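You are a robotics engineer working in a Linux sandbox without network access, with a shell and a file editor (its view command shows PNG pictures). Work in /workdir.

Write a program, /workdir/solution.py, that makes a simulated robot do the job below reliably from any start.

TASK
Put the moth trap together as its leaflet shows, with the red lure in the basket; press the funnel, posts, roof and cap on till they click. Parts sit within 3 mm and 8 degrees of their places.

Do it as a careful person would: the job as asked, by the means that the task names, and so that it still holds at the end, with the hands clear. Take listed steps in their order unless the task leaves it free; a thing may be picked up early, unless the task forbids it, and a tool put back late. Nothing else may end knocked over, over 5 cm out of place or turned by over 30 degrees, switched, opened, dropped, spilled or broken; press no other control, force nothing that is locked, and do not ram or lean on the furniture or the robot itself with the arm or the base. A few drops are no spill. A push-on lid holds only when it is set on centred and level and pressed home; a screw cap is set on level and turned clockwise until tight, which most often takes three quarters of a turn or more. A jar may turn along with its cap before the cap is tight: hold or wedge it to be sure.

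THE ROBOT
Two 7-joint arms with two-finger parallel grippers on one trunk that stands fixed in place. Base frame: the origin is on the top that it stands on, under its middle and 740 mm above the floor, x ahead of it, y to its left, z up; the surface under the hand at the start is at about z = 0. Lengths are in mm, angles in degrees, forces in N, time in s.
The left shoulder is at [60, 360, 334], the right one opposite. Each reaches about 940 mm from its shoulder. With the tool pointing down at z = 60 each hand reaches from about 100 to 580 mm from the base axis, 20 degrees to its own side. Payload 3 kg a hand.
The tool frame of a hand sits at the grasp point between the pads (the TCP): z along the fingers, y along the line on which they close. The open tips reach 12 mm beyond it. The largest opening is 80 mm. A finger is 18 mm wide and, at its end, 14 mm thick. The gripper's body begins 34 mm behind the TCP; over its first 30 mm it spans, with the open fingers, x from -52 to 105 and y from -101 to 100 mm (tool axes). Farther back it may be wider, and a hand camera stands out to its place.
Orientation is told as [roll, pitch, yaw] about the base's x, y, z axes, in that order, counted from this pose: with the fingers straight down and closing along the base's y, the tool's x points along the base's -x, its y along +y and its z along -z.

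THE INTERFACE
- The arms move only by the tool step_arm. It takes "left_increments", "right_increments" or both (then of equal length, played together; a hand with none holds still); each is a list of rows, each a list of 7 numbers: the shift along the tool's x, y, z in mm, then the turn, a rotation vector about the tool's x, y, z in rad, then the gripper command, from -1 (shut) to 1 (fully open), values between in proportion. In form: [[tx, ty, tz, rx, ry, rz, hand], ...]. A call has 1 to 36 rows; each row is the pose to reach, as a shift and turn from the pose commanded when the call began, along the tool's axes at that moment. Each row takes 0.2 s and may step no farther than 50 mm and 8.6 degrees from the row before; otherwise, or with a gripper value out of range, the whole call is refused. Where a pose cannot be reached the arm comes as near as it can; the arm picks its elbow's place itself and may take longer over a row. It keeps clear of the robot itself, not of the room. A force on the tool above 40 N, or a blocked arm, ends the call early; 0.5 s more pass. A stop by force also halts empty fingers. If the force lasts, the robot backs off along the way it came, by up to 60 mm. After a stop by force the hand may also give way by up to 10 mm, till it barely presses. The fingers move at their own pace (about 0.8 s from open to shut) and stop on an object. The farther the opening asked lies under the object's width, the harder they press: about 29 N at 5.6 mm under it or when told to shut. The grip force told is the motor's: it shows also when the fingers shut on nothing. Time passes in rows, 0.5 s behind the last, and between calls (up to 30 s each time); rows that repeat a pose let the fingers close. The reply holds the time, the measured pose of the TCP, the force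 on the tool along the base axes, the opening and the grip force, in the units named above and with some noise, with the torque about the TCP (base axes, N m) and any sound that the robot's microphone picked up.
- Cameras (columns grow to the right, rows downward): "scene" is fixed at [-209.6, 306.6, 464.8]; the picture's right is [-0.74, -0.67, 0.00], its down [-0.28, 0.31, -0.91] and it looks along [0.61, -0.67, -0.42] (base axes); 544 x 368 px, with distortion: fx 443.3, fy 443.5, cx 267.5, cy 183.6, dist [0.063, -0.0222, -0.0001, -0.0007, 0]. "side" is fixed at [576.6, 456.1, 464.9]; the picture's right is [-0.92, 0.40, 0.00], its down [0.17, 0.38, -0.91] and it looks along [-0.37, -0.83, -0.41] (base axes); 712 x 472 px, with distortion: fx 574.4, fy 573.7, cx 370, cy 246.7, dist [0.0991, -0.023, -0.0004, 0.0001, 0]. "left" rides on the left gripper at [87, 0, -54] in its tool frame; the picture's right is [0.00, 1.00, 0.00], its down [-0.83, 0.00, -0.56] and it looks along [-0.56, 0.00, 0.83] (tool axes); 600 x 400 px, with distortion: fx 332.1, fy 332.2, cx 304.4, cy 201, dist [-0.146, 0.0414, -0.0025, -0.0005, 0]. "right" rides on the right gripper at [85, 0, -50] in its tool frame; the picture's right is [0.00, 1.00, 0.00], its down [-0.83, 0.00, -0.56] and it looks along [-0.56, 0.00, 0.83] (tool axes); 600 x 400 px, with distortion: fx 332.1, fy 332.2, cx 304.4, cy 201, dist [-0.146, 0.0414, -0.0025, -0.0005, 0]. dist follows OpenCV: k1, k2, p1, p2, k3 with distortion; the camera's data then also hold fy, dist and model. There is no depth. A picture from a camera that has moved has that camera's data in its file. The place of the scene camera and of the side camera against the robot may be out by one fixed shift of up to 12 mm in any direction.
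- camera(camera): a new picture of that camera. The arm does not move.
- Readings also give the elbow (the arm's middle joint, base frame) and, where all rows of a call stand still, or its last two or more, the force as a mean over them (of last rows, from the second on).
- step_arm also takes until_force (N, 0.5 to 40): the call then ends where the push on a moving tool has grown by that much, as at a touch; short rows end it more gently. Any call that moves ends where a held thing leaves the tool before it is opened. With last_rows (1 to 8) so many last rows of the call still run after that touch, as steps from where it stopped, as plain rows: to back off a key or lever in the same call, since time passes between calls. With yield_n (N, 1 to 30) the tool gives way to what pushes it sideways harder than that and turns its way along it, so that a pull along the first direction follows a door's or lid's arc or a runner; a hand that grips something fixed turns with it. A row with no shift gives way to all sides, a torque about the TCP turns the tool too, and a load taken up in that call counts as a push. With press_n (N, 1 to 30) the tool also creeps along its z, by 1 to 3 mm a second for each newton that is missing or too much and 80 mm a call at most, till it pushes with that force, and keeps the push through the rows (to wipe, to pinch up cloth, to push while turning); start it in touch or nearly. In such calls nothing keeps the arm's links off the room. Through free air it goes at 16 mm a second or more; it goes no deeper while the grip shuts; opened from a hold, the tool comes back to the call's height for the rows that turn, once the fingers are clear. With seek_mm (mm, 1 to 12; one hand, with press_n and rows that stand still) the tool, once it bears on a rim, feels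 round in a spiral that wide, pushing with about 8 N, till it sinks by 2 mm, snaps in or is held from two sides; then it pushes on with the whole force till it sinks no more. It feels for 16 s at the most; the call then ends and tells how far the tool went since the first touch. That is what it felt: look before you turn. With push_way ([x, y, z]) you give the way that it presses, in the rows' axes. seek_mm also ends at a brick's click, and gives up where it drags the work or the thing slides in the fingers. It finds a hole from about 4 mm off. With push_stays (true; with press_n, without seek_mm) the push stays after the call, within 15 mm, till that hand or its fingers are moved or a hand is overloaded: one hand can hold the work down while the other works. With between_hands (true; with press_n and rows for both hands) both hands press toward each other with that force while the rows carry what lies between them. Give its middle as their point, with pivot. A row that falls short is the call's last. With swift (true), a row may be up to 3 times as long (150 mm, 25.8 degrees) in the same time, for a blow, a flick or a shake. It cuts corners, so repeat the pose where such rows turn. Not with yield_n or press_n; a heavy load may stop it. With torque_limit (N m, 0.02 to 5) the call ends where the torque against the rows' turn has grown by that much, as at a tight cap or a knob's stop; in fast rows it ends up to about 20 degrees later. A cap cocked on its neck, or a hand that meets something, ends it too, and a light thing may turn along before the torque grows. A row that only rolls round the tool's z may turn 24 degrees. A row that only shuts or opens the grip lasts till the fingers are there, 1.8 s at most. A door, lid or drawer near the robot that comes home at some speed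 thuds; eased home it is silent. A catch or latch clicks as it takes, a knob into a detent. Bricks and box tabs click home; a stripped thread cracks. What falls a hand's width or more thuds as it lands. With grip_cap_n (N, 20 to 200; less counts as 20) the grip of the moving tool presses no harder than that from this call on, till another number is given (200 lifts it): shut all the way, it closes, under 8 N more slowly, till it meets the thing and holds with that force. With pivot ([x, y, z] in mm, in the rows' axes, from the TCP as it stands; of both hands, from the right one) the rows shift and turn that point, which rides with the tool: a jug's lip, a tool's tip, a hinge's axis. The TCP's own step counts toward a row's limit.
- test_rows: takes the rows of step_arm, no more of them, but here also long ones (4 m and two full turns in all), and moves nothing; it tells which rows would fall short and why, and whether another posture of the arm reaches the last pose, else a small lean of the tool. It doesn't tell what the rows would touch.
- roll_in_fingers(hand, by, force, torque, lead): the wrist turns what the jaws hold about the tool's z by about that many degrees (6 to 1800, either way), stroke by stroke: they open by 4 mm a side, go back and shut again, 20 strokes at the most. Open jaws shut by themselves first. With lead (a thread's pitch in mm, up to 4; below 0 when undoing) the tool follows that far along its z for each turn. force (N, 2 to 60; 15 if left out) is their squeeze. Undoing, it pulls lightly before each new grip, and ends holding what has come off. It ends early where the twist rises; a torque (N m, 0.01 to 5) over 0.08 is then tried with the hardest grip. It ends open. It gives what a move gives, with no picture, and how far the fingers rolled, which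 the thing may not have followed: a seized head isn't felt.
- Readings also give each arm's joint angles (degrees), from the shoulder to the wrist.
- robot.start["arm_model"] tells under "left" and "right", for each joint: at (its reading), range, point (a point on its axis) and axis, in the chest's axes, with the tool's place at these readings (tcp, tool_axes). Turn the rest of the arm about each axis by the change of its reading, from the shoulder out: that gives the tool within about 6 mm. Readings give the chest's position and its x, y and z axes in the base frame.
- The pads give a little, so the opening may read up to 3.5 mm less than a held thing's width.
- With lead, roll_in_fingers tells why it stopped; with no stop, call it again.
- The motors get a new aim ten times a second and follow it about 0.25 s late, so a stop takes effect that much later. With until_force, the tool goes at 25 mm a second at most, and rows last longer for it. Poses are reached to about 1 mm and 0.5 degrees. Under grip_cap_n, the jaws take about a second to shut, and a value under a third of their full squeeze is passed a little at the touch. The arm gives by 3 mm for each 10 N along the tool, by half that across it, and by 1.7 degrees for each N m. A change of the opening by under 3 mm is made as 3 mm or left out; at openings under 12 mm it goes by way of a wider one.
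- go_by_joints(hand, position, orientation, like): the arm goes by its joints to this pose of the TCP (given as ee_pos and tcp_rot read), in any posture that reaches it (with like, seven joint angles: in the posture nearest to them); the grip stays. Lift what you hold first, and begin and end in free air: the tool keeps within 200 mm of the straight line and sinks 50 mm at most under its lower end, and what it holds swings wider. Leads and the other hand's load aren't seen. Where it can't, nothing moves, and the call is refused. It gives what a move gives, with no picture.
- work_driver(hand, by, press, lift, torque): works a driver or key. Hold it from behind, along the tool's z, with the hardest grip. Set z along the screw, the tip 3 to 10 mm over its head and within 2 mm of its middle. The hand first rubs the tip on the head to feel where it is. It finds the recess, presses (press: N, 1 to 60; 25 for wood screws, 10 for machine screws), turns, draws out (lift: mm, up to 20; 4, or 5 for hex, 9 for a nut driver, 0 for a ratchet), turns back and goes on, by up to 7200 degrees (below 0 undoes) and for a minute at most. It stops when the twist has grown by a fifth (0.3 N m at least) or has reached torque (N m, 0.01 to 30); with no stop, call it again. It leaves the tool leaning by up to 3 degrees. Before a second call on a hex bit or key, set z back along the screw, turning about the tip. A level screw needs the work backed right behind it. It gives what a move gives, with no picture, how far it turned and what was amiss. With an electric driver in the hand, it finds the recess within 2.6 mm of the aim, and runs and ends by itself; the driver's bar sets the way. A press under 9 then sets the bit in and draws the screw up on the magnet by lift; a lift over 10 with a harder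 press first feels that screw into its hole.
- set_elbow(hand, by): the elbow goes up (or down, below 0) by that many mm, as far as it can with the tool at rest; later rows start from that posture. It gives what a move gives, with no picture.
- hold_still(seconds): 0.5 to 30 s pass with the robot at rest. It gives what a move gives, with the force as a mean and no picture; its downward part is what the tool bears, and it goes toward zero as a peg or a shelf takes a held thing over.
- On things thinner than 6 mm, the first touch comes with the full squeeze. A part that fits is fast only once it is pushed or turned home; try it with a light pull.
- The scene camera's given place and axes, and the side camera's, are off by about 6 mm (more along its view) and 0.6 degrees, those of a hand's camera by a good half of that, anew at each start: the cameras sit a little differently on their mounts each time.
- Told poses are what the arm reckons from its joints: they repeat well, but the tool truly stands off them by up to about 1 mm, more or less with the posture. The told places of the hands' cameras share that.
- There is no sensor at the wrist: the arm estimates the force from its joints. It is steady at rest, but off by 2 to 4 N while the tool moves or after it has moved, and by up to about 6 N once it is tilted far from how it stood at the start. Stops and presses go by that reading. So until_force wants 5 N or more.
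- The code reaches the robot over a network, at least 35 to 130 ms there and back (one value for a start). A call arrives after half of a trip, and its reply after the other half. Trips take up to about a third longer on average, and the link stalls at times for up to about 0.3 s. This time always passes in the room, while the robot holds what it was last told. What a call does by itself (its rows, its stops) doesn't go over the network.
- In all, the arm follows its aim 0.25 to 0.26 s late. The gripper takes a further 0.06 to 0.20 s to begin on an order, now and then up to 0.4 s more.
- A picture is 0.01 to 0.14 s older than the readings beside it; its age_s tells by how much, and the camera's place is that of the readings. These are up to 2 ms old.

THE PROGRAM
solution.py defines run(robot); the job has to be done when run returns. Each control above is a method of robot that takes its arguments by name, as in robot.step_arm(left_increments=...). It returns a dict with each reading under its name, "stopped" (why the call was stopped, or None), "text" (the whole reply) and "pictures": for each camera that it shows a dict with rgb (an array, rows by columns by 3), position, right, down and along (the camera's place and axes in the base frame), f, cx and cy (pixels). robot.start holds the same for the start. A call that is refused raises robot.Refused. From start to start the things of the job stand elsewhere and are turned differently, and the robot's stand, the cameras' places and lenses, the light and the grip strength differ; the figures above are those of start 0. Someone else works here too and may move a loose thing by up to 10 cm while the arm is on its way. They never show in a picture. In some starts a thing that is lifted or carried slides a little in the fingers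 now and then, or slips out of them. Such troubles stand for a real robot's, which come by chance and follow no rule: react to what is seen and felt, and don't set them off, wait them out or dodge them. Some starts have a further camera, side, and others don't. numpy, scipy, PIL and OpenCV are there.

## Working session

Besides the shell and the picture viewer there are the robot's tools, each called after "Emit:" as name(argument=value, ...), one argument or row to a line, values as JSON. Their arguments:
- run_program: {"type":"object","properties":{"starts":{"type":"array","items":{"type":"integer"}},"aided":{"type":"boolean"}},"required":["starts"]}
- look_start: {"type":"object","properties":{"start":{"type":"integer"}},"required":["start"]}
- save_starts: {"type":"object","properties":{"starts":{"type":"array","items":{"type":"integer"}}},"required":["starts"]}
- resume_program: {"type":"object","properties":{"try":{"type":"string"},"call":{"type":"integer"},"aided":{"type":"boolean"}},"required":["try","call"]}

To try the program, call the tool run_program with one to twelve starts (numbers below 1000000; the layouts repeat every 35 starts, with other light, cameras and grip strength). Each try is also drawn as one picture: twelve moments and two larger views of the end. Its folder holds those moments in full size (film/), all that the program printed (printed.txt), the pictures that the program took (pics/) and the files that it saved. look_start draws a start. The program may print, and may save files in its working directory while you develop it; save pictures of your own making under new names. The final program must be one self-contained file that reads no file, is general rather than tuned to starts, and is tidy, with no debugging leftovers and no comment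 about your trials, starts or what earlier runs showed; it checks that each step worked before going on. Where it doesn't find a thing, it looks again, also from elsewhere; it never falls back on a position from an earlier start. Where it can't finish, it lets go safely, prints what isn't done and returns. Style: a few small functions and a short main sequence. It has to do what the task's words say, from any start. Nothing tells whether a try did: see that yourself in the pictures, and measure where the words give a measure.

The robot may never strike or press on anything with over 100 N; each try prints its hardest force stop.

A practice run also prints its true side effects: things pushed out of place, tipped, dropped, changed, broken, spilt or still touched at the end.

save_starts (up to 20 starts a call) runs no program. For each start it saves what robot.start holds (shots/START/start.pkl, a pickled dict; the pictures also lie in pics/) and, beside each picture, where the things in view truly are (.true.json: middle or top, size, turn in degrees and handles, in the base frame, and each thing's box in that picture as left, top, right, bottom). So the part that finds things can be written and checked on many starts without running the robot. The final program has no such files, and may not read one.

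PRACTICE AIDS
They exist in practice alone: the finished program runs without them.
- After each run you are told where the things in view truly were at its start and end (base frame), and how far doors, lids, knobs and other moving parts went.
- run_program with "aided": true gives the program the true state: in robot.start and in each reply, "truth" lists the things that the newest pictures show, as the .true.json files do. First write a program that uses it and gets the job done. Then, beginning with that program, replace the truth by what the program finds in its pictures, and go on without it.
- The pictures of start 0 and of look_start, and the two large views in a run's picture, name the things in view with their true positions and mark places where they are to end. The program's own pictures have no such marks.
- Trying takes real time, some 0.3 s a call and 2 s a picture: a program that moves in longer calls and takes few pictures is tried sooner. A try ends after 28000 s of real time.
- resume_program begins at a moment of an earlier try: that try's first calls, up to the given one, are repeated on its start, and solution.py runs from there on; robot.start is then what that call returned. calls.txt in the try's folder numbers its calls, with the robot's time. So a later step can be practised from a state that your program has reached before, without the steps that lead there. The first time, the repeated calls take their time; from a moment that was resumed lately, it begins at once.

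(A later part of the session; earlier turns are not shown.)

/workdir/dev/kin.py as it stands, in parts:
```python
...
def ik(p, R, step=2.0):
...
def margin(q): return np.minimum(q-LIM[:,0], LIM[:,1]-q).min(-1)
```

Emit:
run_program(
  starts=[3],
)

```text
start 3: the program ran to its end; ended at 33 s after 31 calls; force stops 0; side effects: none; picture: runs/004_start3/film.png
truly, at the start (base frame, mm): trap bucket middle [409.0, -207.0, 43.0], turned 41.0 degrees; lure basket middle [358.0, -449.0, 22.0], turned -26.0 degrees; red lure middle [237.0, -313.0, 16.0], turned 39.0 degrees; trap funnel middle [163.0, -111.0, 22.0], turned -80.0 degrees; roof post middle [288.0, -300.0, 39.0], turned -90.0 degrees; roof post middle [340.0, -300.0, 39.0], turned -90.0 degrees; trap roof middle [398.0, 1.0, 9.0], turned -101.0 degrees; basket cap middle [293.0, -138.0, 13.0], turned -143.0 degrees; leaflet middle [621.0, -207.0, 133.0], turned -90.0 degrees; cracked barrel middle [329.0, 135.0, 58.0], turned -90.0 degrees
truly, at the end (base frame, mm): trap bucket middle [409.0, -207.0, 43.0], turned 41.0 degrees; lure basket middle [358.0, -449.0, 22.0], turned -26.0 degrees; red lure middle [237.0, -313.0, 16.0], turned 39.0 degrees; trap funnel middle [163.0, -111.0, 22.0], turned -80.0 degrees; roof post middle [288.0, -300.0, 39.0], turned -90.0 degrees; roof post middle [340.0, -300.0, 39.0], turned -90.0 degrees; trap roof middle [398.0, 1.0, 9.0], turned -101.0 degrees; basket cap middle [293.0, -138.0, 13.0], turned -143.0 degrees; dosing cup middle [354.0, 320.0, 185.0], turned -90.0 degrees; lock ring middle [354.0, 320.0, 159.0], turned -90.0 degrees; leaflet middle [621.0, -207.0, 133.0], turned -90.0 degrees; hand sprayer middle [354.0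, 319.0, 79.0], turned -90.0 degrees; red tray middle [364.0, 510.0, 12.0], turned -90.0 degrees
1] [ 1.7  1.7 -1.5] 80.0 0.1 [-101.7   12.2  124.4  166.5  153.3  -22.7 -131.9] cmd [ 190. -380.   60.]
    ['clock: 24.8', "right hand out of reach, approached as far as the arm can: row 1 (row 1: the arm would meet the robot's body; short by 30.0 mm and 0.0 degrees)"]
M [ 234.7 -323.6  119.6] [0.  0.1 0.1] [ 1.8  1.7 -1.5] 80.0 0.0 [-101.7   12.2  124.4  166.5  153.3  -22.7 -131.9] cmd [ 190. -380.   25.]
    ['clock: 25.6', "right hand out of reach, approached as far as the arm can: row 1 (row 1: the arm would meet the robot's body; short by 35.0 mm and 0.0 degrees)"]
M [ 263.9 -324.6  155.3] [0.  0.1 0.1] [ 0.4  1.  -1.3] 80.0 0.1 [-104.7   17.1  125.   161.2  153.   -31.9 -135.1] cmd [ 220. -380.   60.]
    ['clock: 26.5']
M [ 264.4 -324.2  154.9] [ -0.1   0.  -60.2] [ 1.1  0.7 -0.6] 80.0 0.1 [-112.8   13.6  130.9  160.2  159.5  -30.5  -83. ] cmd [ 220. -380.   60.]
    ['clock: 28.6']
M [ 264.1 -324.2  170. ] [  0.1   0.  -60. ] [ 1.2  1.5 -1.5] 80.0 0.0 [-126.    14.4  142.6  159.6  163.9  -32.8  -88.9] cmd [ 220. -380.  120.]
    ['clock: 29.5', 'right hand out of reach, approached as far as the arm can: row 1 (row 1: joint 5, 6 at its end (1 is at the shoulder); short by 15.0 mm and 0.0 degrees)']
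M [ 293.9 -324.3  168. ] [  0.6  -0.2 -60.1] [ 0.9  1.  -0.6] 80.0 0.1 [-115.9   10.4  130.2  154.6  165.   -32.4  -92.5] cmd [ 300. -380.  120.]
    ['clock: 30.4', 'right hand out of reach, approached as far as the arm can: row 1 (row 1: joint 5, 6 at its end (1 is at the shoulder); short by 10.0 mm and 0.0 degrees)']
M [ 312.9 -324.   166.9] [  0.6  -0.2 -60.1] [ 0.5  1.3 -0.6] 80.0 0.1 [-101.1    8.8  114.5  151.2  165.1  -32.8  -93.7] cmd [ 340. -380.  120.]
    ['clock: 31.3', 'right hand out of reach, approached as far as the arm can: row 1 (row 1: joint 5, 6 at its end (1 is at the shoulder); short by 20.0 mm and 0.0 degrees)']
M [ 323.3 -324.3  166.8] [  1.2  -0.5 -60.1] [-0.2  1.2  0.1] 80.0 0.0 [-95.5   8.4 108.4 149.7 165.  -32.5 -94.1] cmd [ 400. -380.  130.]
    ['clock: 32.0', 'right hand out of reach, approached as far as the arm can: row 1 (row 1: joint 5, 6 at its end (1 is at the shoulder); short by 21.0 mm and 0.0 degrees)']
M [ 323.2 -324.4  167.7] [  1.2  -0.4 -60.1] [ 0.   1.  -0.1] 80.0 0.1 [-96.1   8.7 109.2 149.8 164.5 -32.7 -93.6] cmd [ 400. -380.  200.]
    ['clock: 32.8', 'right hand out of reach, approached as far as the arm can: row 1 (row 1: joint 5, 6 at its end (1 is at the shoulder); short by 34.0 mm and 0.0 degrees)']
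```

```bash
cd /workdir; cat $(ls -d runs/* | tail -1)/printed.txt
```

```text
L [379.9 450.1 449.7] [-0.1  0.   0. ] [ 1.5 -0.7  0.9] 80.0 0.1 [ 11.9 -44.6 -19.7 138.5 -13.7  84.5  -1.1] cmd [380. 450. 450.]
J [330.1 -80.2 379.8] [ 0.2 30.  45.2] [ 1.5 -2.3  0.3] 80.0 0.0 [ 46.4  -9.8  -0.6 120.2   0.4  99.6   0.6] cmd [330. -80. 380.]
   want [ 47.6  -9.8  -1.7 120.1   0.2  99.6   1. ] ['clock: 7.5']
J [249.8  99.5 380. ] [ 0.1 30.1 59.9] [ 2.3 -2.4  1.1] 80.0 0.1 [ 63.9   9.2   2.3  97.3   3.  103.4   6.4] cmd [250. 100. 380.]
   want [ 66.7   9.3  -0.6  97.1   3.2 103.4   6. ] ['clock: 8.9']
J [ 380.  -399.1  380.2] [-0.3 29.9  0. ] [ 0.5 -2.4 -1. ] 80.0 0.1 [ -1.2 -21.7  -3.3 131.8  -3.6  99.7  -3.7] cmd [ 380. -400.  380.]
   want [ -1.6 -21.7  -3.3 131.8  -3.4  99.8  -4. ] ['clock: 12.3']
J [ 399.8 -329.9  200.3] [ 0.  -0.2  0.1] [0.2 0.1 1.1] 80.0 0.0 [  3.5 -23.6   1.9 165.2   1.2  38.2   4.1] cmd [ 400. -330.  200.]
   want [  5.  -23.4   0.1 165.    0.1  38.4   5. ] ['clock: 14.6']
J [ 340.7 -319.6  125.1] [-0.2 -0.1 -0.2] [-0.1  1.2 -0.8] 80.0 0.1 [ -36.1   10.7   49.8  146.2  161.8  -28.  -150.3] cmd [ 340. -320.  125.]
   want [ -34.1   10.2   47.1  146.2  163.7  -27.7 -153. ] ['clock: 20.0']
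M [ 237.7 -312.8  119.7] [0. 0. 0.] [ 1.8  0.3 -0.3] 80.0 0.1 [ -98.8   10.5  123.1  165.1  156.4  -22.4 -133.2] cmd [ 237. -313.  120.]
    ['clock: 21.7']
M [ 234.6 -323.8  119.6] [0.  0.1 0.1] [ 1.7  1.7 -1.5] 80.0 0.1 [-101.7   12.2  124.3  166.6  153.2  -22.7 -131.9] cmd [ 220. -380.  120.]
    ['clock: 22.5', "right hand out of reach, approached as far as the arm can: row 1 (row 1: the arm would meet the robot's body; short by 23.0 mm and 0.0 degrees)"]
M [ 234.7 -323.6  119.6] [0.  0.1 0.1] [ 1.8  1.7 -1.5] 80.0 0.1 [-101.7   12.2  124.4  166.5  153.3  -22.7 -131.9] cmd [ 220. -380.   60.]
    ['clock: 24.0', "right hand out of reach, approached as far as the arm can: row 1 (row 1: the arm would meet the robot's body; short by 30.0 mm and 0.0 degrees)"]
M [ 234.7 -323.6  119.6] [0.  0.1 0.1] [ 1.7  1.7 -1.5] 80.0 0.1 [-101.7   12.2  124.4  166.5  153.3  -22.7 -131.9] cmd [ 190. -380.   60.]
    ['clock: 24.8', "right hand out of reach, approached as far as the arm can: row 1 (row 1: the arm would meet the robot's body; short by 30.0 mm and 0.0 degrees)"]
M [ 234.7 -323.6  119.6] [0.  0.1 0.1] [ 1.8  1.7 -1.5] 80.0 0.0 [-101.7   12.2  124.4  166.5  153.3  -22.7 -131.9] cmd [ 190. -380.   25.]
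    ['clock: 25.6', "right hand out of reach, approached as far as the arm can: row 1 (row 1: the arm would meet the robot's body; short by 35.0 mm and 0.0 degrees)"]
M [ 263.9 -324.6  155.3] [0.  0.1 0.1] [ 0.4  1.  -1.3] 80.0 0.1 [-104.7   17.1  125.   161.2  153.   -31.9 -135.1] cmd [ 220. -380.   60.]
    ['clock: 26.5']
M [ 264.4 -324.2  154.9] [ -0.1   0.  -60.2] [ 1.1  0.7 -0.6] 80.0 0.1 [-112.8   13.6  130.9  160.2  159.5  -30.5  -83. ] cmd [ 220. -380.   60.]
    ['clock: 28.6']
M [ 264.1 -324.2  170. ] [  0.1   0.  -60. ] [ 1.2  1.5 -1.5] 80.0 0.0 [-126.    14.4  142.6  159.6  163.9  -32.8  -88.9] cmd [ 220. -380.  120.]
    ['clock: 29.5', 'right hand out of reach, approached as far as the arm can: row 1 (row 1: joint 5, 6 at its end (1 is at the shoulder); short by 15.0 mm and 0.0 degrees)']
M [ 293.9 -324.3  168. ] [  0.6  -0.2 -60.1] [ 0.9  1.  -0.6] 80.0 0.1 [-115.9   10.4  130.2  154.6  165.   -32.4  -92.5] cmd [ 300. -380.  120.]
    ['clock: 30.4', 'right hand out of reach, approached as far as the arm can: row 1 (row 1: joint 5, 6 at its end (1 is at the shoulder); short by 10.0 mm and 0.0 degrees)']
M [ 312.9 -324.   166.9] [  0.6  -0.2 -60.1] [ 0.5  1.3 -0.6] 80.0 0.1 [-101.1    8.8  114.5  151.2  165.1  -32.8  -93.7] cmd [ 340. -380.  120.]
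    ['clock: 31.3', 'right hand out of reach, approached as far as the arm can: row 1 (row 1: joint 5, 6 at its end (1 is at the shoulder); short by 20.0 mm and 0.0 degrees)']
M [ 323.3 -324.3  166.8] [  1.2  -0.5 -60.1] [-0.2  1.2  0.1] 80.0 0.0 [-95.5   8.4 108.4 149.7 165.  -32.5 -94.1] cmd [ 400. -380.  130.]
    ['clock: 32.0', 'right hand out of reach, approached as far as the arm can: row 1 (row 1: joint 5, 6 at its end (1 is at the shoulder); short by 21.0 mm and 0.0 degrees)']
M [ 323.2 -324.4  167.7] [  1.2  -0.4 -60.1] [ 0.   1.  -0.1] 80.0 0.1 [-96.1   8.7 109.2 149.8 164.5 -32.7 -93.6] cmd [ 400. -380.  200.]
    ['clock: 32.8', 'right hand out of reach, approached as far as the arm can: row 1 (row 1: joint 5, 6 at its end (1 is at the shoulder); short by 34.0 mm and 0.0 degrees)']
```

```bash
cd /workdir; cat > dev/sheet.py <<'EOF'
import cv2,numpy as np,pickle,sys,glob
def sheet(ims,name,nc=3,w=600,h=400):
    ims=[cv2.resize(i,(w,h),interpolation=cv2.INTER_CUBIC if i.shape[1]<w else cv2.INTER_AREA) for i in ims]
    while len(ims)%nc: ims.append(np.zeros_like(ims[0]))
    cv2.imwrite(name,np.vstack([np.hstack(ims[i:i+nc]) for i in range(0,len(ims),nc)]))
if __name__=='__main__':
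    d=sorted(glob.glob('runs/*'))[-1] if sys.argv[1]=='-' else sys.argv[1]
    P=pickle.load(open(d+'/pics.pkl','rb'))
    idx=eval(sys.argv[2]); nc=int(sys.argv[3]) if len(sys.argv)>3 else 3
    w=int(sys.argv[4]) if len(sys.argv)>4 else 540
    sheet([P[i]['rgb'][::-1,::-1,::-1] if P[i]['rgb'].shape[1]==600 else P[i]['rgb'][:,:,::-1] for i in idx],'v/a.png',nc,w,w*2//3)
EOF
python3 dev/sheet.py - "[1,0,2,5,6,7,8,9,11]"
```

```text
(no output)
```

View /workdir/v/a.png

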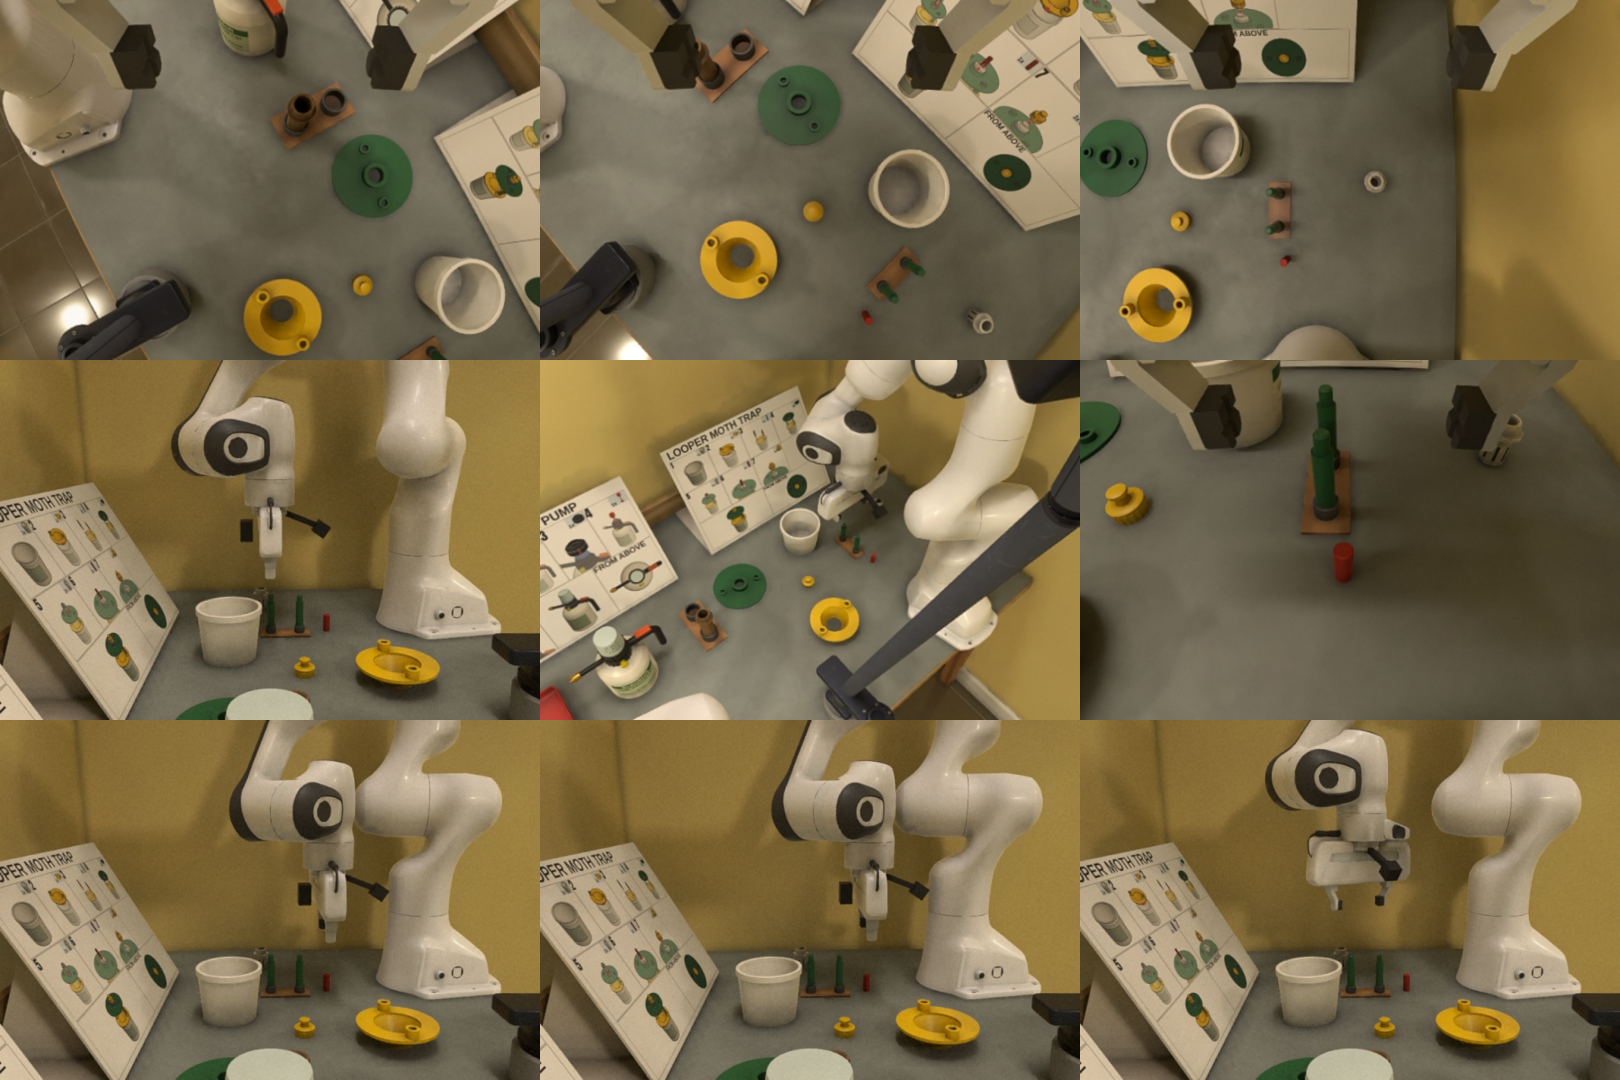

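```bash
cd /workdir; cat > dev/base.py <<'EOF'
import numpy as np, cv2, pickle
from scipy.spatial.transform import Rotation as Rot
np.set_printoptions(suppress=True,precision=1,linewidth=170)
R0 = np.diag([-1.0, 1.0, -1.0])
def rot(roll=0, pitch=0, yaw=0):
    return Rot.from_euler('xyz', [roll, pitch, yaw], degrees=True).as_matrix() @ R0
def extra(r):
    return [l for l in r['text'].split('\n') if not l.startswith(('clock','left','right_ee','right_tcp','right_con','right_wrist','right_open','right_grip','right_joint','right_elbow','right joints','chest','truth'))]
def pick_q(p,R,like):
    q = ik(np.array(p,float),R,1)
    return q[np.abs(q-like).sum(1).argmin()]
class Arm:
    def __init__(s, robot, side):
        s.robot, s.side = robot, side
        s.last = robot.start; s.sync()
        s.g = 1.0 if robot.start[side+'_grip_force'] < 5 else -1.0
    def sync(s):
        s.p = np.array(s.last[s.side+'_ee_pos'], float); s.R = rot(*s.last[s.side+'_tcp_rot'])
    def rows(s, p, R, g, step=40, turn=8, n=None):
        d = s.R.T @ (np.array(p, float) - s.p)
        w = Rot.from_matrix(s.R.T @ R).as_rotvec()
        n = n or max(1, int(np.ceil(max(np.linalg.norm(d)/step, np.degrees(np.linalg.norm(w))/turn))))
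        return [[*map(float, d*k/n), *map(float, w*k/n), float(g)] for k in range(1, n+1)]
    def move(s, p=None, R=None, g=None, step=40, turn=8, hold=0, **kw):
        p = s.p if p is None else np.array(p, float); R = s.R if R is None else R
        g = s.g if g is None else g
        rows = s.rows(p, R, g, step, turn); rows += [rows[-1]]*hold
        r = s.robot.step_arm(**{s.side+'_increments': rows}, **kw)
        s.last = r; s.g = g
        if r['stopped'] or 'out of reach' in r['text'] or 'press_n' in kw:
            s.sync()
        else:
            s.p, s.R = p, R
        return r
    def show(s, tag=''):
        r = s.last
        print(tag, r['clock'], *[np.round(r[s.side+'_'+k],1) for k in ('ee_pos','tcp_rot','contact_force','opening','grip_force')], np.round(s.q).astype(int), 'cmd', s.p.round(1), r['stopped'] or '', extra(r) or '')
    def joints(s, p, R, like):
        rpy = Rot.from_matrix(R @ R0.T).as_euler('xyz', degrees=True)
        try:
            r = s.robot.go_by_joints(hand=s.side, position=[float(x) for x in p], orientation=[float(x) for x in rpy], like=[float(x) for x in like])
        except s.robot.Refused as e:
            print('REFUSED', np.round(p), rpy.round(), np.round(like), e); return None
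        s.last = r; s.p = np.array(p, float); s.R = R
        if r['stopped']: print('STOP', r['stopped'])
        return r
    @property
    def q(s): return np.array(s.last[s.side+'_joint angles'])
def natural(p, Rm, flip=False):
    q = ik(np.array(p,float),Rm,1)
    az = np.degrees(np.arctan2(p[1]+360,p[0]-60))
    c = np.abs(q[:,0]-az)+np.abs(q[:,2])+(np.abs(q[:,4]) if not flip else 0.3*np.abs(np.abs(q[:,4])-150)+1000*(np.abs(q[:,4])<110))+20*np.maximum(0,5-margin(q))
    return q[c.argmin()]
class Dev:
    def __init__(s, robot):
        s.robot=robot; s.R=Arm(robot,'right'); s.L=Arm(robot,'left'); s.pics=[]; s.truth={}
        s.note(robot.start)
    def note(s,r):
        seen={}
        for t in r.get('truth') or []:
            seen.setdefault(t['name'],[]).append(t)
        s.truth.update(seen)
    def snap(s, cam='right', tag=''):
        r = s.robot.camera(camera=cam); p=r['pictures'][cam]; s.note(r)
        p.update(tag=tag,ee=r['right_ee_pos'],rpy=r['right_tcp_rot'],truth=r.get('truth'),opening=r['right_opening'],q=r['right_joint angles'])
        s.pics.append(p); pickle.dump(s.pics, open('pics.pkl','wb'))
        return p
    def J(s,p,Rm,flip=False,show=False):
        r=s.R.joints(p,Rm,natural(p,Rm,flip))
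        if show and r: s.R.show('J')
    def M(s,p=None,Rm=None,tag='M',**k):
        r=s.R.move(p,Rm,**k)
        if tag or extra(r) or r['stopped']: s.R.show(tag)
        return r
    def park(s):
        s.L.move([520,300,450], rot()); s.L.move([380,480,450], rot(0,0,0))
EOF
cat dev/base.py dev/kin.py > solution.py; cat >> solution.py <<'EOF'
def run(robot):
    D=Dev(robot); D.park(); J=D.J; snap=D.snap
    print(robot.start['truth'][:2])
    J([400,-250,300],rot())
    def around(name,x,y,z,yaws,flip=False):
        J([x,y,max(z,200) if not flip else 125],rot(0,0,yaws[0]),flip)
        for yw in yaws:
            J([x,y,z],rot(0,0,yw),flip); snap(tag=name)
        J([x,y,max(z,200) if not flip else 125],rot(0,0,yaws[-1]),flip)
    around('bucket',317,-159,140,[0,70,140,-60])
    around('funnel',251,41,95,[70,0,-40,150])
    around('roof',427,3,75,[60,0,-40,150])
    around('lure',438,-266,62,[0,60,-40])
    around('basket',454,-420,75,[0,-40,-80])
    J([380,-330,200],rot())
    around('posts',340,-250,105,[0,60,110,150],True)
    around('posts',300,-300,100,[90],True)
    around('cap',248,-427,55,[0,-40,-80],True)
    J([340,-350,125],rot(),True); J([400,-330,200],rot())
    J([380,0,200],rot(0,0,60)); 
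    J([230,150,200],rot(0,0,60))
    J([235,160,100],rot(0,-20,60)); snap(tag='x')
    J([230,150,200],rot(0,0,60))
    J([200,-80,200],rot(0,0,60))
    J([200,-50,75],rot(0,-35,62)); snap(tag='funnelside')
    J([200,-80,200],rot(0,0,60))
EOF
```

```text
(no output)
```

Emit:
run_program(
  starts=[4],
  aided=true,
)

```text
start 4: the program crashed; ended at 9 s after 6 calls; force stops 0; side effects: none; picture: runs/005_start4/film.png
truly, at the start (base frame, mm): trap bucket middle [317.0, -159.0, 43.0], turned -85.0 degrees; lure basket middle [454.0, -420.0, 22.0], turned 123.0 degrees; red lure middle [438.0, -266.0, 16.0], turned 61.0 degrees; trap funnel middle [251.0, 41.0, 22.0], turned -157.0 degrees; roof post middle [288.0, -250.0, 39.0], turned -90.0 degrees; roof post middle [340.0, -250.0, 39.0], turned -90.0 degrees; trap roof middle [427.0, 3.0, 9.0], turned -97.0 degrees; basket cap middle [248.0, -427.0, 13.0], turned -157.0 degrees; leaflet middle [615.0, -150.0, 133.0], turned -90.0 degrees
truly, at the end (base frame, mm): trap bucket middle [317.0, -159.0, 43.0], turned -85.0 degrees; lure basket middle [454.0, -420.0, 22.0], turned 123.0 degrees; red lure middle [438.0, -266.0, 16.0], turned 61.0 degrees; trap funnel middle [251.0, 41.0, 22.0], turned -157.0 degrees; roof post middle [288.0, -250.0, 39.0], turned -90.0 degrees; roof post middle [340.0, -250.0, 39.0], turned -90.0 degrees; trap roof middle [427.0, 3.0, 9.0], turned -97.0 degrees; basket cap middle [248.0, -427.0, 13.0], turned -157.0 degrees; dosing cup middle [354.0, 370.0, 185.0], turned -90.0 degrees; leaflet middle [615.0, -150.0, 133.0], turned -90.0 degrees; lock ring middle [354.0, 370.0, 159.0], turned -90.0 degrees; cracked barrel middle [329.0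, 185.0, 58.0], turned -90.0 degrees; hand sprayer middle [354.0, 369.0, 79.0], turned -90.0 degrees; leaflet middle [613.0, 370.0, 133.0], turned -90.0 degrees
[{'name': 'trap bucket', 'centre': [317.0, -159.0, 43.0], 'size': [105.0, 105.0, 85.0], 'yaw': -85.0, 'tilt': 0, 'foot_top_z': [0.0, 85.0]}, {'name': 'lure basket', 'centre': [454.0, -420.0, 22.0], 'size': [32.0, 32.0, 43.0], 'yaw': 123.0, 'tilt': 0, 'foot_top_z': [0.0, 43.0]}]
Traceback (most recent call last):
  File "solution.py", line 119, in run
    around('bucket',317,-159,140,[0,70,140,-60])
    ~~~~~~^^^^^^^^^^^^^^^^^^^^^^^^^^^^^^^^^^^^^^
  File "solution.py", line 117, in around
    J([x,y,z],rot(0,0,yw),flip); snap(tag=name)
                                 ~~~~^^^^^^^^^^
  File "solution.py", line 65, in snap
    p.update(tag=tag,ee=r['right_ee_pos'],rpy=r['right_tcp_rot'],truth=r.get('truth'),opening=r['right_opening'],q=r['right_joint angles'])
                        ~^^^^^^^^^^^^^^^^
KeyError: 'right_ee_pos'
```

```bash
cd /workdir; ls . dev runs; sed -i "s/        p.update(tag=tag,ee=r\['right_ee_pos'\].*/        l=s.R.last; p.update(tag=tag,ee=l['right_ee_pos'],rpy=l['right_tcp_rot'],truth=r.get('truth'),opening=l['right_opening'],q=l['right_joint angles'])/" dev/base.py solution.py; grep -n "p.update" dev/base.py solution.py; sed -i "/print(robot.start\['truth'\]/d" solution.py; tail -28 solution.py
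```

```text
.:
dev
pics
runs
shots
solution.py
start0
truth_all.txt
v

dev:
base.py
kin.py
kin0.py
sheet.py
t1.py

runs:
003_start0
004_start3
005_start4
dev/base.py:65:        l=s.R.last; p.update(tag=tag,ee=l['right_ee_pos'],rpy=l['right_tcp_rot'],truth=r.get('truth'),opening=l['right_opening'],q=l['right_joint angles'])
solution.py:65:        l=s.R.last; p.update(tag=tag,ee=l['right_ee_pos'],rpy=l['right_tcp_rot'],truth=r.get('truth'),opening=l['right_opening'],q=l['right_joint angles'])
    q = np.concatenate(out)
    return q[((q > LIM[:,0]) & (q < LIM[:,1])).all(1)]
def margin(q): return np.minimum(q-LIM[:,0], LIM[:,1]-q).min(-1)
def run(robot):
    D=Dev(robot); D.park(); J=D.J; snap=D.snap
    J([400,-250,300],rot())
    def around(name,x,y,z,yaws,flip=False):
        J([x,y,max(z,200) if not flip else 125],rot(0,0,yaws[0]),flip)
        for yw in yaws:
            J([x,y,z],rot(0,0,yw),flip); snap(tag=name)
        J([x,y,max(z,200) if not flip else 125],rot(0,0,yaws[-1]),flip)
    around('bucket',317,-159,140,[0,70,140,-60])
    around('funnel',251,41,95,[70,0,-40,150])
    around('roof',427,3,75,[60,0,-40,150])
    around('lure',438,-266,62,[0,60,-40])
    around('basket',454,-420,75,[0,-40,-80])
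    J([380,-330,200],rot())
    around('posts',340,-250,105,[0,60,110,150],True)
    around('posts',300,-300,100,[90],True)
    around('cap',248,-427,55,[0,-40,-80],True)
    J([340,-350,125],rot(),True); J([400,-330,200],rot())
    J([380,0,200],rot(0,0,60)); 
    J([230,150,200],rot(0,0,60))
    J([235,160,100],rot(0,-20,60)); snap(tag='x')
    J([230,150,200],rot(0,0,60))
    J([200,-80,200],rot(0,0,60))
    J([200,-50,75],rot(0,-35,62)); snap(tag='funnelside')
    J([200,-80,200],rot(0,0,60))
```

Emit:
run_program(
  starts=[4],
  aided=true,
)

```text
start 4: the program ran to its end; ended at 131 s after 83 calls; force stops 3, the hardest at 55 N; side effects: none; picture: runs/006_start4/film.png
truly, at the start (base frame, mm): trap bucket middle [317.0, -159.0, 43.0], turned -85.0 degrees; lure basket middle [454.0, -420.0, 22.0], turned 123.0 degrees; red lure middle [438.0, -266.0, 16.0], turned 61.0 degrees; trap funnel middle [251.0, 41.0, 22.0], turned -157.0 degrees; roof post middle [288.0, -250.0, 39.0], turned -90.0 degrees; roof post middle [340.0, -250.0, 39.0], turned -90.0 degrees; trap roof middle [427.0, 3.0, 9.0], turned -97.0 degrees; basket cap middle [248.0, -427.0, 13.0], turned -157.0 degrees; leaflet middle [615.0, -150.0, 133.0], turned -90.0 degrees
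truly, at the end (base frame, mm): trap bucket middle [320.0, -63.0, 43.0], turned -93.0 degrees; lure basket middle [454.0, -420.0, 22.0], turned 123.0 degrees; red lure middle [438.0, -266.0, 16.0], turned 61.0 degrees; trap funnel middle [251.0, 41.0, 22.0], turned -157.0 degrees; roof post middle [288.0, -250.0, 39.0], turned -90.0 degrees; roof post middle [340.0, -250.0, 39.0], turned -90.0 degrees; trap roof middle [424.0, -27.0, 9.0], turned -108.0 degrees; basket cap middle [248.0, -427.0, 13.0], turned -157.0 degrees; dosing cup middle [354.0, 370.0, 185.0], turned -90.0 degrees; lock ring middle [354.0, 370.0, 159.0], turned -90.0 degrees; cracked barrel middle [329.0, 185.0, 58.0], turned -90.0 degrees; hand sprayer middle [354.0, 369.0, 79.0], turned -90.0 degrees; leaflet middle [615.0, -150.0, 133.0], turned -90.0 degrees; leaflet middle [613.0, 370.0, 133.0], turned -90.0 degrees
STOP stopped (right hand): the arm was blocked (forearm on something outside); the commanded pose is now the measured one
REFUSED [ 248 -427   55] [0. 0. 0.] [ -29.   11.   17.  160.  159.   -9. -171.] it found no way there; nothing moved
REFUSED [ 248 -427   55] [  0.   0. -40.] [ -29.   11.   17.  160.  159.   -9. -131.] it found no way there; nothing moved
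STOP stopped (right hand): the force on the tool passed its limit at 45 N (the readings are from after the stop); the commanded pose is now the measured one
REFUSED [ 248 -427  125] [  0.   0. -80.] [ 50.  -9. -62. 162. 159. -24. -92.] it found no way there; nothing moved
STOP stopped (right hand): the force on the tool passed its limit at 44 N (the readings are from after the stop); the commanded pose is now the measured one
STOP stopped (right hand): the force on the tool passed its limit at 55 N (the readings are from after the stop); the commanded pose is now the measured one
```

```bash
cd /workdir; python3 -c "
import pickle
P=pickle.load(open('runs/006_start4/pics.pkl','rb'))
for i,p in enumerate(P):
    print(i,p['tag'],p['ee'],p['rpy'],[round(x) for x in p['q']],[(t['name'][-6:],t['centre'][:2]) for t in p['truth'] if t['name'] in('trap bucket','trap roof')])
"; sed -n '40,83p' runs/006_start4/calls.txt | cut -c1-60 | paste - - - -; python3 dev/sheet.py - "[0,1,4,7,8,9,12,15,18,20,22,27]" 4 450
```

```text
0 bucket [317.0, -158.7, 140.0] [0.0, 0.0, 0.1] [36, -14, 2, 169, 1, 25, 37] [('bucket', [317.0, -159.0]), ('p roof', [427.0, 3.0])]
1 bucket [317.0, -158.9, 139.9] [0.2, 0.0, 69.9] [39, -14, -1, 169, 0, 25, -32] [('bucket', [317.0, -159.0]), ('p roof', [427.0, 3.0])]
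2 bucket [316.8, -159.0, 139.9] [0.2, -0.1, 140.0] [38, -14, 0, 169, 0, 25, -102] [('bucket', [317.0, -159.0]), ('p roof', [427.0, 3.0])]
3 bucket [317.1, -159.1, 139.7] [0.2, -0.2, -60.2] [36, -14, 3, 170, 1, 25, 98] [('bucket', [317.0, -159.0]), ('p roof', [427.0, 3.0])]
4 funnel [251.1, 40.8, 95.2] [0.1, 0.0, 69.9] [62, 11, 3, 148, -1, 21, -5] [('bucket', [317.0, -159.0]), ('p roof', [427.0, 3.0])]
5 funnel [250.9, 40.9, 94.9] [0.0, -0.2, -0.2] [66, 11, -1, 148, 0, 21, 65] [('bucket', [317.0, -159.0]), ('p roof', [427.0, 3.0])]
6 funnel [251.3, 40.4, 94.7] [0.2, 0.1, -40.1] [68, 11, -3, 148, 2, 21, 103] [('bucket', [317.0, -159.0]), ('p roof', [427.0, 3.0])]
7 funnel [250.8, 40.9, 94.9] [0.3, 0.1, 149.7] [60, 11, 4, 148, -2, 22, -84] [('bucket', [317.0, -159.0]), ('p roof', [427.0, 3.0])]
8 roof [427.1, 3.5, 75.0] [-0.1, 0.2, 60.1] [44, 22, 1, 134, -1, 25, -15] [('bucket', [317.0, -159.0]), ('p roof', [407.0, -47.0])]
9 roof [427.3, 2.9, 74.4] [-0.2, 0.0, 0.1] [45, 22, 0, 134, 0, 25, 45] [('bucket', [317.0, -159.0]), ('p roof', [407.0, -47.0])]
10 roof [427.1, 3.2, 74.4] [-0.1, -0.1, -39.9] [44, 22, 0, 134, -1, 25, 85] [('bucket', [317.0, -159.0]), ('p roof', [407.0, -47.0])]
11 roof [427.1, 2.9, 75.0] [0.1, 0.1, 150.1] [41, 22, 3, 134, -3, 25, -103] [('bucket', [317.0, -159.0]), ('p roof', [407.0, -47.0])]
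12 lure [438.0, -265.7, 61.7] [-0.1, 0.0, 0.1] [13, 11, 1, 157, -2, 12, 15] [('bucket', [317.0, -159.0]), ('p roof', [407.0, -47.0])]
13 lure [438.1, -265.9, 61.8] [0.1, 0.0, 60.3] [12, 11, 2, 157, -1, 12, -45] [('bucket', [317.0, -159.0]), ('p roof', [407.0, -47.0])]
14 lure [437.7, -265.6, 61.6] [-0.1, -0.2, -40.2] [16, 11, -2, 157, 1, 12, 54] [('bucket', [317.0, -159.0]), ('p roof', [407.0, -47.0])]
15 basket [453.6, -419.7, 74.9] [-0.1, 0.1, 0.0] [-9, 9, 0, 156, 0, 15, -8] [('bucket', [317.0, -159.0]), ('p roof', [407.0, -47.0])]
16 basket [454.8, -419.9, 75.0] [-0.1, 0.0, -39.9] [-7, 10, -2, 156, 1, 15, 31] [('bucket', [317.0, -159.0]), ('p roof', [407.0, -47.0])]
17 basket [454.7, -419.9, 74.8] [-0.2, -0.1, -80.4] [-6, 10, -2, 156, 1, 15, 71] [('bucket', [317.0, -159.0]), ('p roof', [407.0, -47.0])]
18 posts [339.8, -250.0, 105.2] [-0.2, 0.0, 0.1] [54, 15, -38, 143, -159, -26, -182] [('bucket', [317.0, -159.0]), ('p roof', [407.0, -47.0])]
19 posts [339.8, -249.8, 105.5] [-0.3, 0.0, 59.9] [-17, 16, 46, 144, 152, -27, -187] [('bucket', [320.0, -63.0]), ('p roof', [424.0, -27.0])]
20 posts [340.0, -250.2, 105.0] [-0.2, -0.3, 109.9] [56, 16, -41, 144, -156, -26, 64] [('bucket', [320.0, -63.0]), ('p roof', [424.0, -27.0])]
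21 posts [339.8, -249.9, 105.0] [0.0, 0.1, 150.2] [53, 15, -37, 143, -159, -26, 28] [('bucket', [320.0, -63.0]), ('p roof', [424.0, -27.0])]
22 posts [300.2, -299.6, 99.8] [-0.2, 0.0, 90.2] [58, 10, -50, 153, -158, -21, 77] [('bucket', [320.0, -63.0]), ('p roof', [424.0, -27.0])]
23 cap [429.2, -357.3, 125.6] [7.5, -20.0, 28.0] [68, -14, -68, 167, 39, 6, -70] [('bucket', [320.0, -63.0]), ('p roof', [424.0, -27.0])]
24 cap [429.2, -357.3, 125.6] [7.5, -20.0, 28.0] [68, -14, -68, 167, 39, 6, -70] [('bucket', [320.0, -63.0]), ('p roof', [424.0, -27.0])]
25 cap [410.6, -446.4, 125.3] [4.8, -18.9, -6.2] [36, -5, -39, 164, 77, 1, -74] [('bucket', [320.0, -63.0]), ('p roof', [424.0, -27.0])]
26 x [234.8, 160.0, 99.7] [0.0, -20.0, 59.9] [85, 22, -13, 139, -1, 0, 15] [('bucket', [320.0, -63.0]), ('p roof', [424.0, -27.0])]
27 funnelside [239.4, -154.3, 34.1] [-25.9, 2.7, 72.2] [0, 14, 49, 166, -98, 35, 70] [('bucket', [320.0, -63.0]), ('p roof', [424.0, -27.0])]
40 59.3 s camera	41 60.8 s go_by_joints	42 63.0 s go_by_joints	43 64.4 s go_by_joints
44 64.4 s camera	45 66.1 s go_by_joints	46 66.2 s camera	47 67.9 s go_by_joints
48 67.9 s camera	49 69.3 s go_by_joints	50 71.6 s go_by_joints	51 76.7 s go_by_joints
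52 77.6 s go_by_joints	53 77.7 s camera	54 85.8 s go_by_joints	55 85.8 s camera
56 93.9 s go_by_joints	57 93.9 s camera	58 95.6 s go_by_joints	59 95.7 s camera
60 96.7 s go_by_joints	61 98.5 s go_by_joints	62 100.1 s go_by_joints	63 100.1 s camera
64 101.7 s go_by_joints	65 107.1 s go_by_joints	66 107.2 s camera	67 107.3 s camera
68 109.3 s go_by_joints	69 109.4 s camera	70 110.9 s go_by_joints	71 113.8 s go_by_joints
72 116.9 s go_by_joints	73 118.8 s go_by_joints	74 120.5 s go_by_joints	75 120.6 s camera
76 122.4 s go_by_joints	77 124.3 s go_by_joints	78 127.4 s go_by_joints	79 127.4 s camera
80 130.5 s go_by_joints			
```

View /workdir/v/a.png

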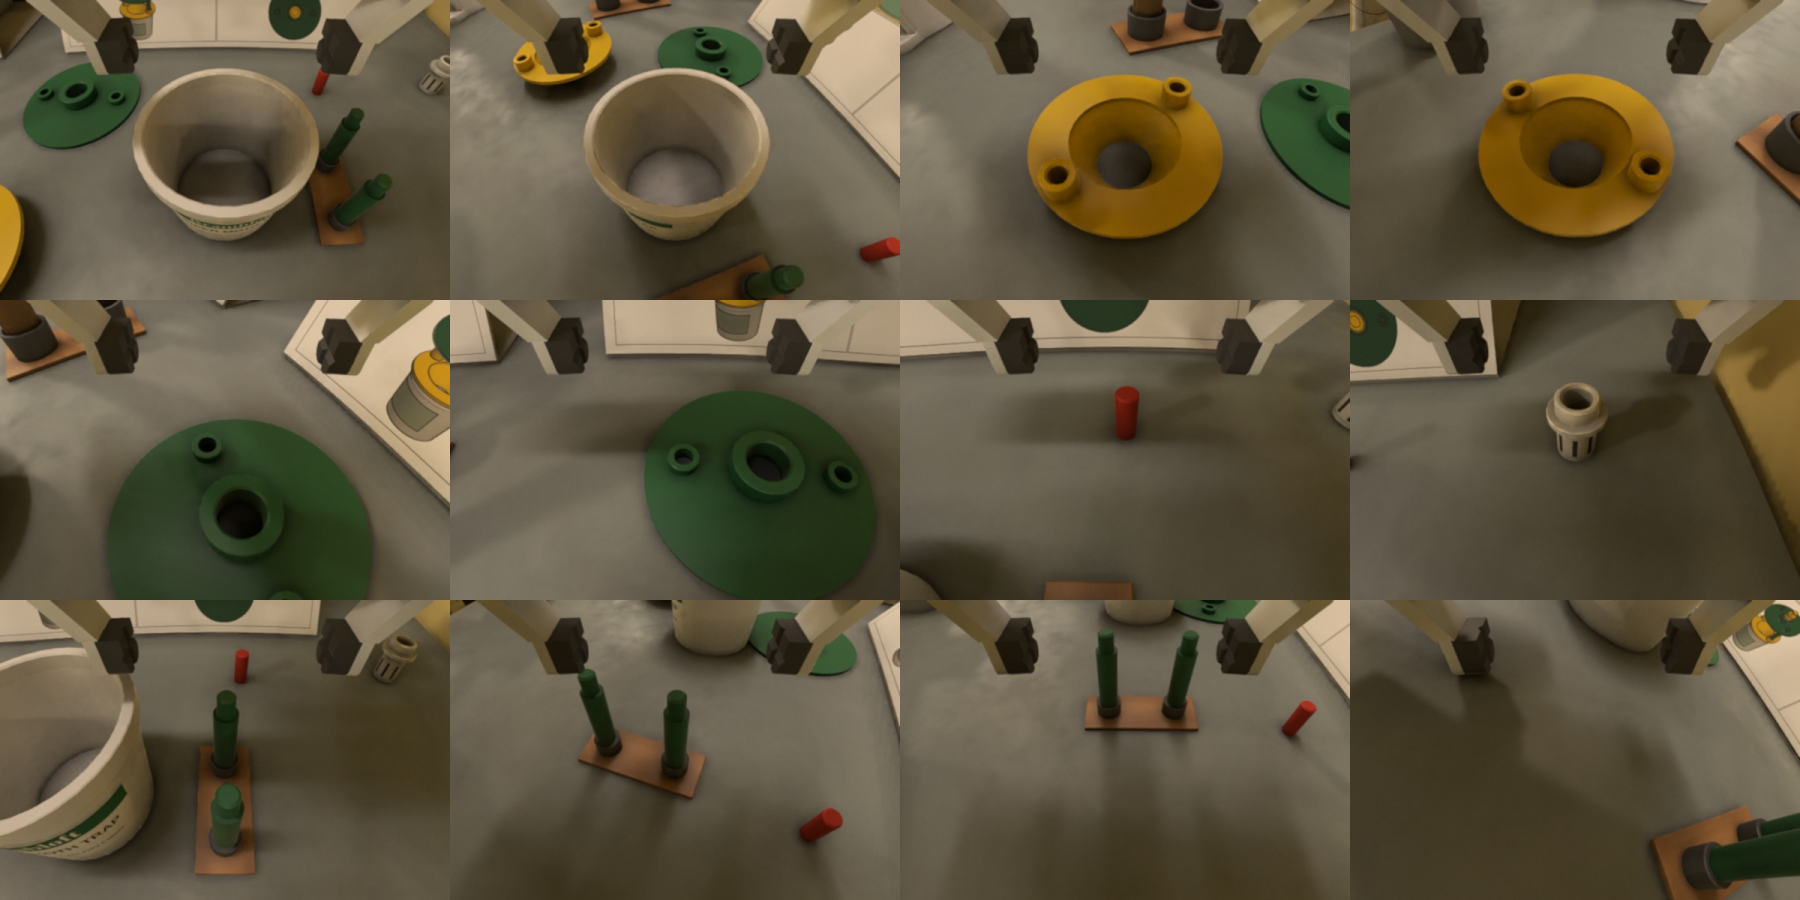

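```bash
cd /workdir; cat > dev/z.py <<'EOF'
import cv2,numpy as np,pickle
from sheet import sheet
A=pickle.load(open('runs/006_start4/pics.pkl','rb')); B=pickle.load(open('runs/003_start0/pics.pkl','rb'))
def crop(p,x,y,w,gain=1.6):
    im=p['rgb'][::-1,::-1,::-1][max(0,y-w//2):y+w//2,max(0,x-w//2):x+w//2]
    return np.clip(255*(im/255.*gain)**0.8,0,255).astype(np.uint8)
sheet([crop(A[4],210,235,90),crop(A[4],368,125,70),crop(A[9],425,225,130,2.5),crop(A[9],310,208,70,2.5),crop(A[15],303,160,130),crop(A[20],303,175,150,2.5),crop(B[4],417,335,100),crop(A[0],215,190,110,1.2)],'v/a.png',4,420,420)
EOF
PYTHONPATH=dev python3 dev/z.py
```

```text
Traceback (most recent call last):
  File "/workdir/dev/z.py", line 1, in <module>
    import cv2,numpy as np,pickle
ModuleNotFoundError: No module named 'cv2'
```

View /workdir/v/a.png

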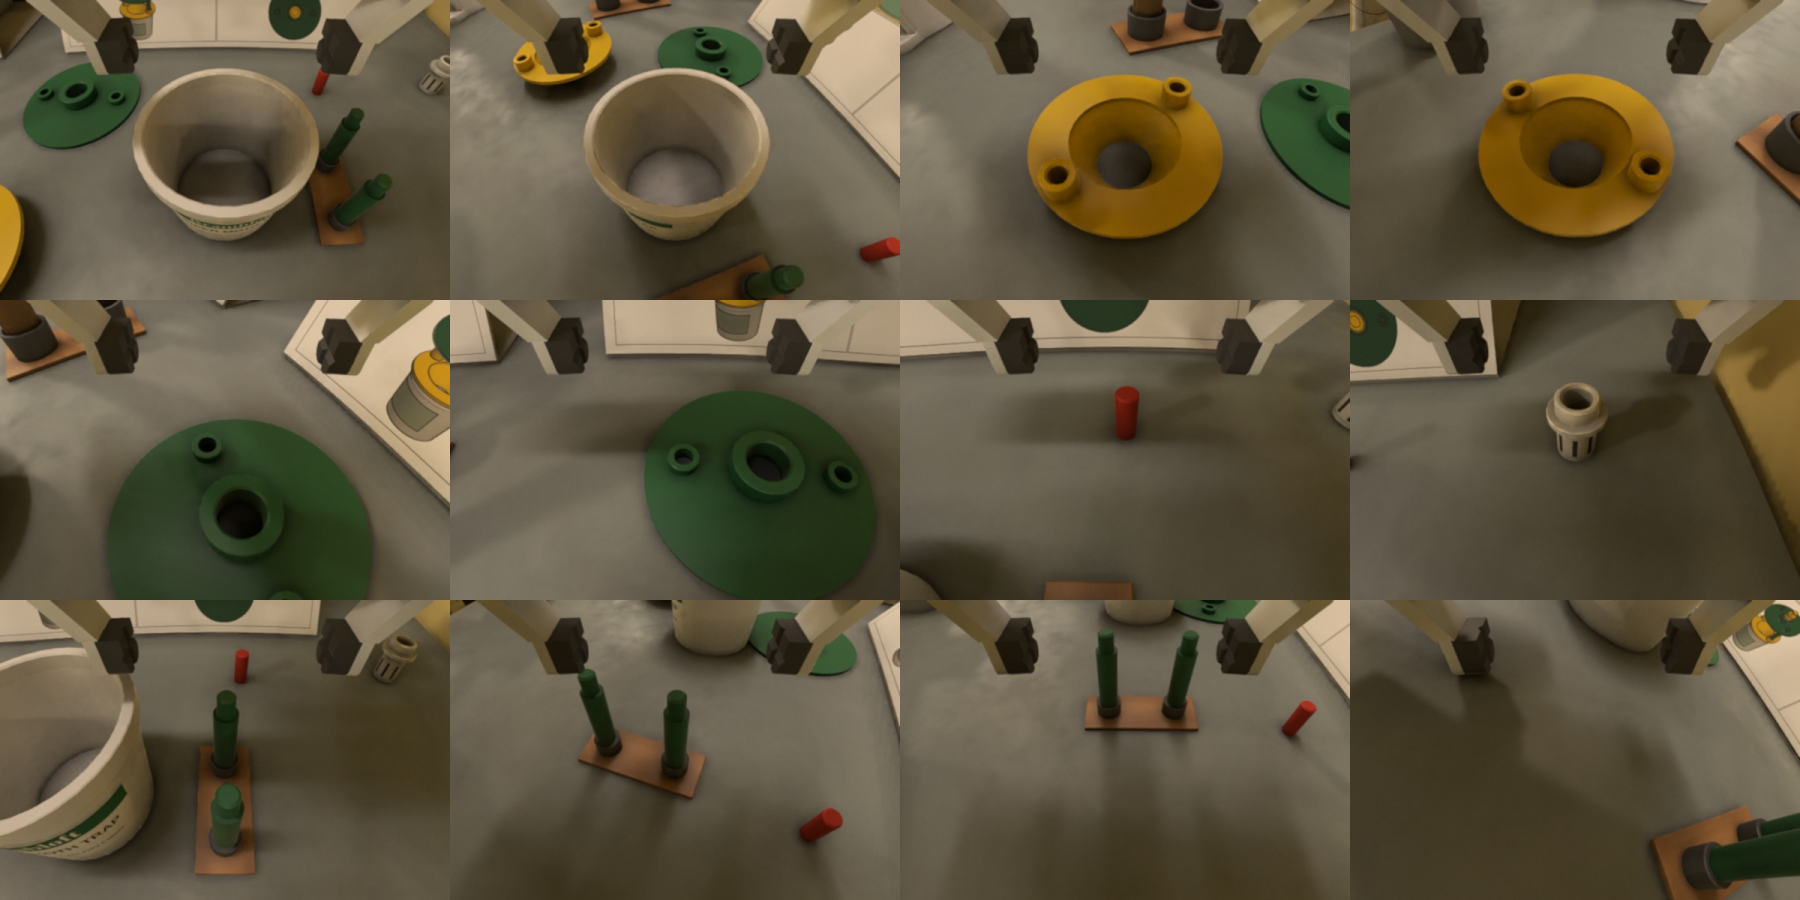

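```bash
cd /workdir; python3 dev/z.py && echo ok
```

```text
ok
```

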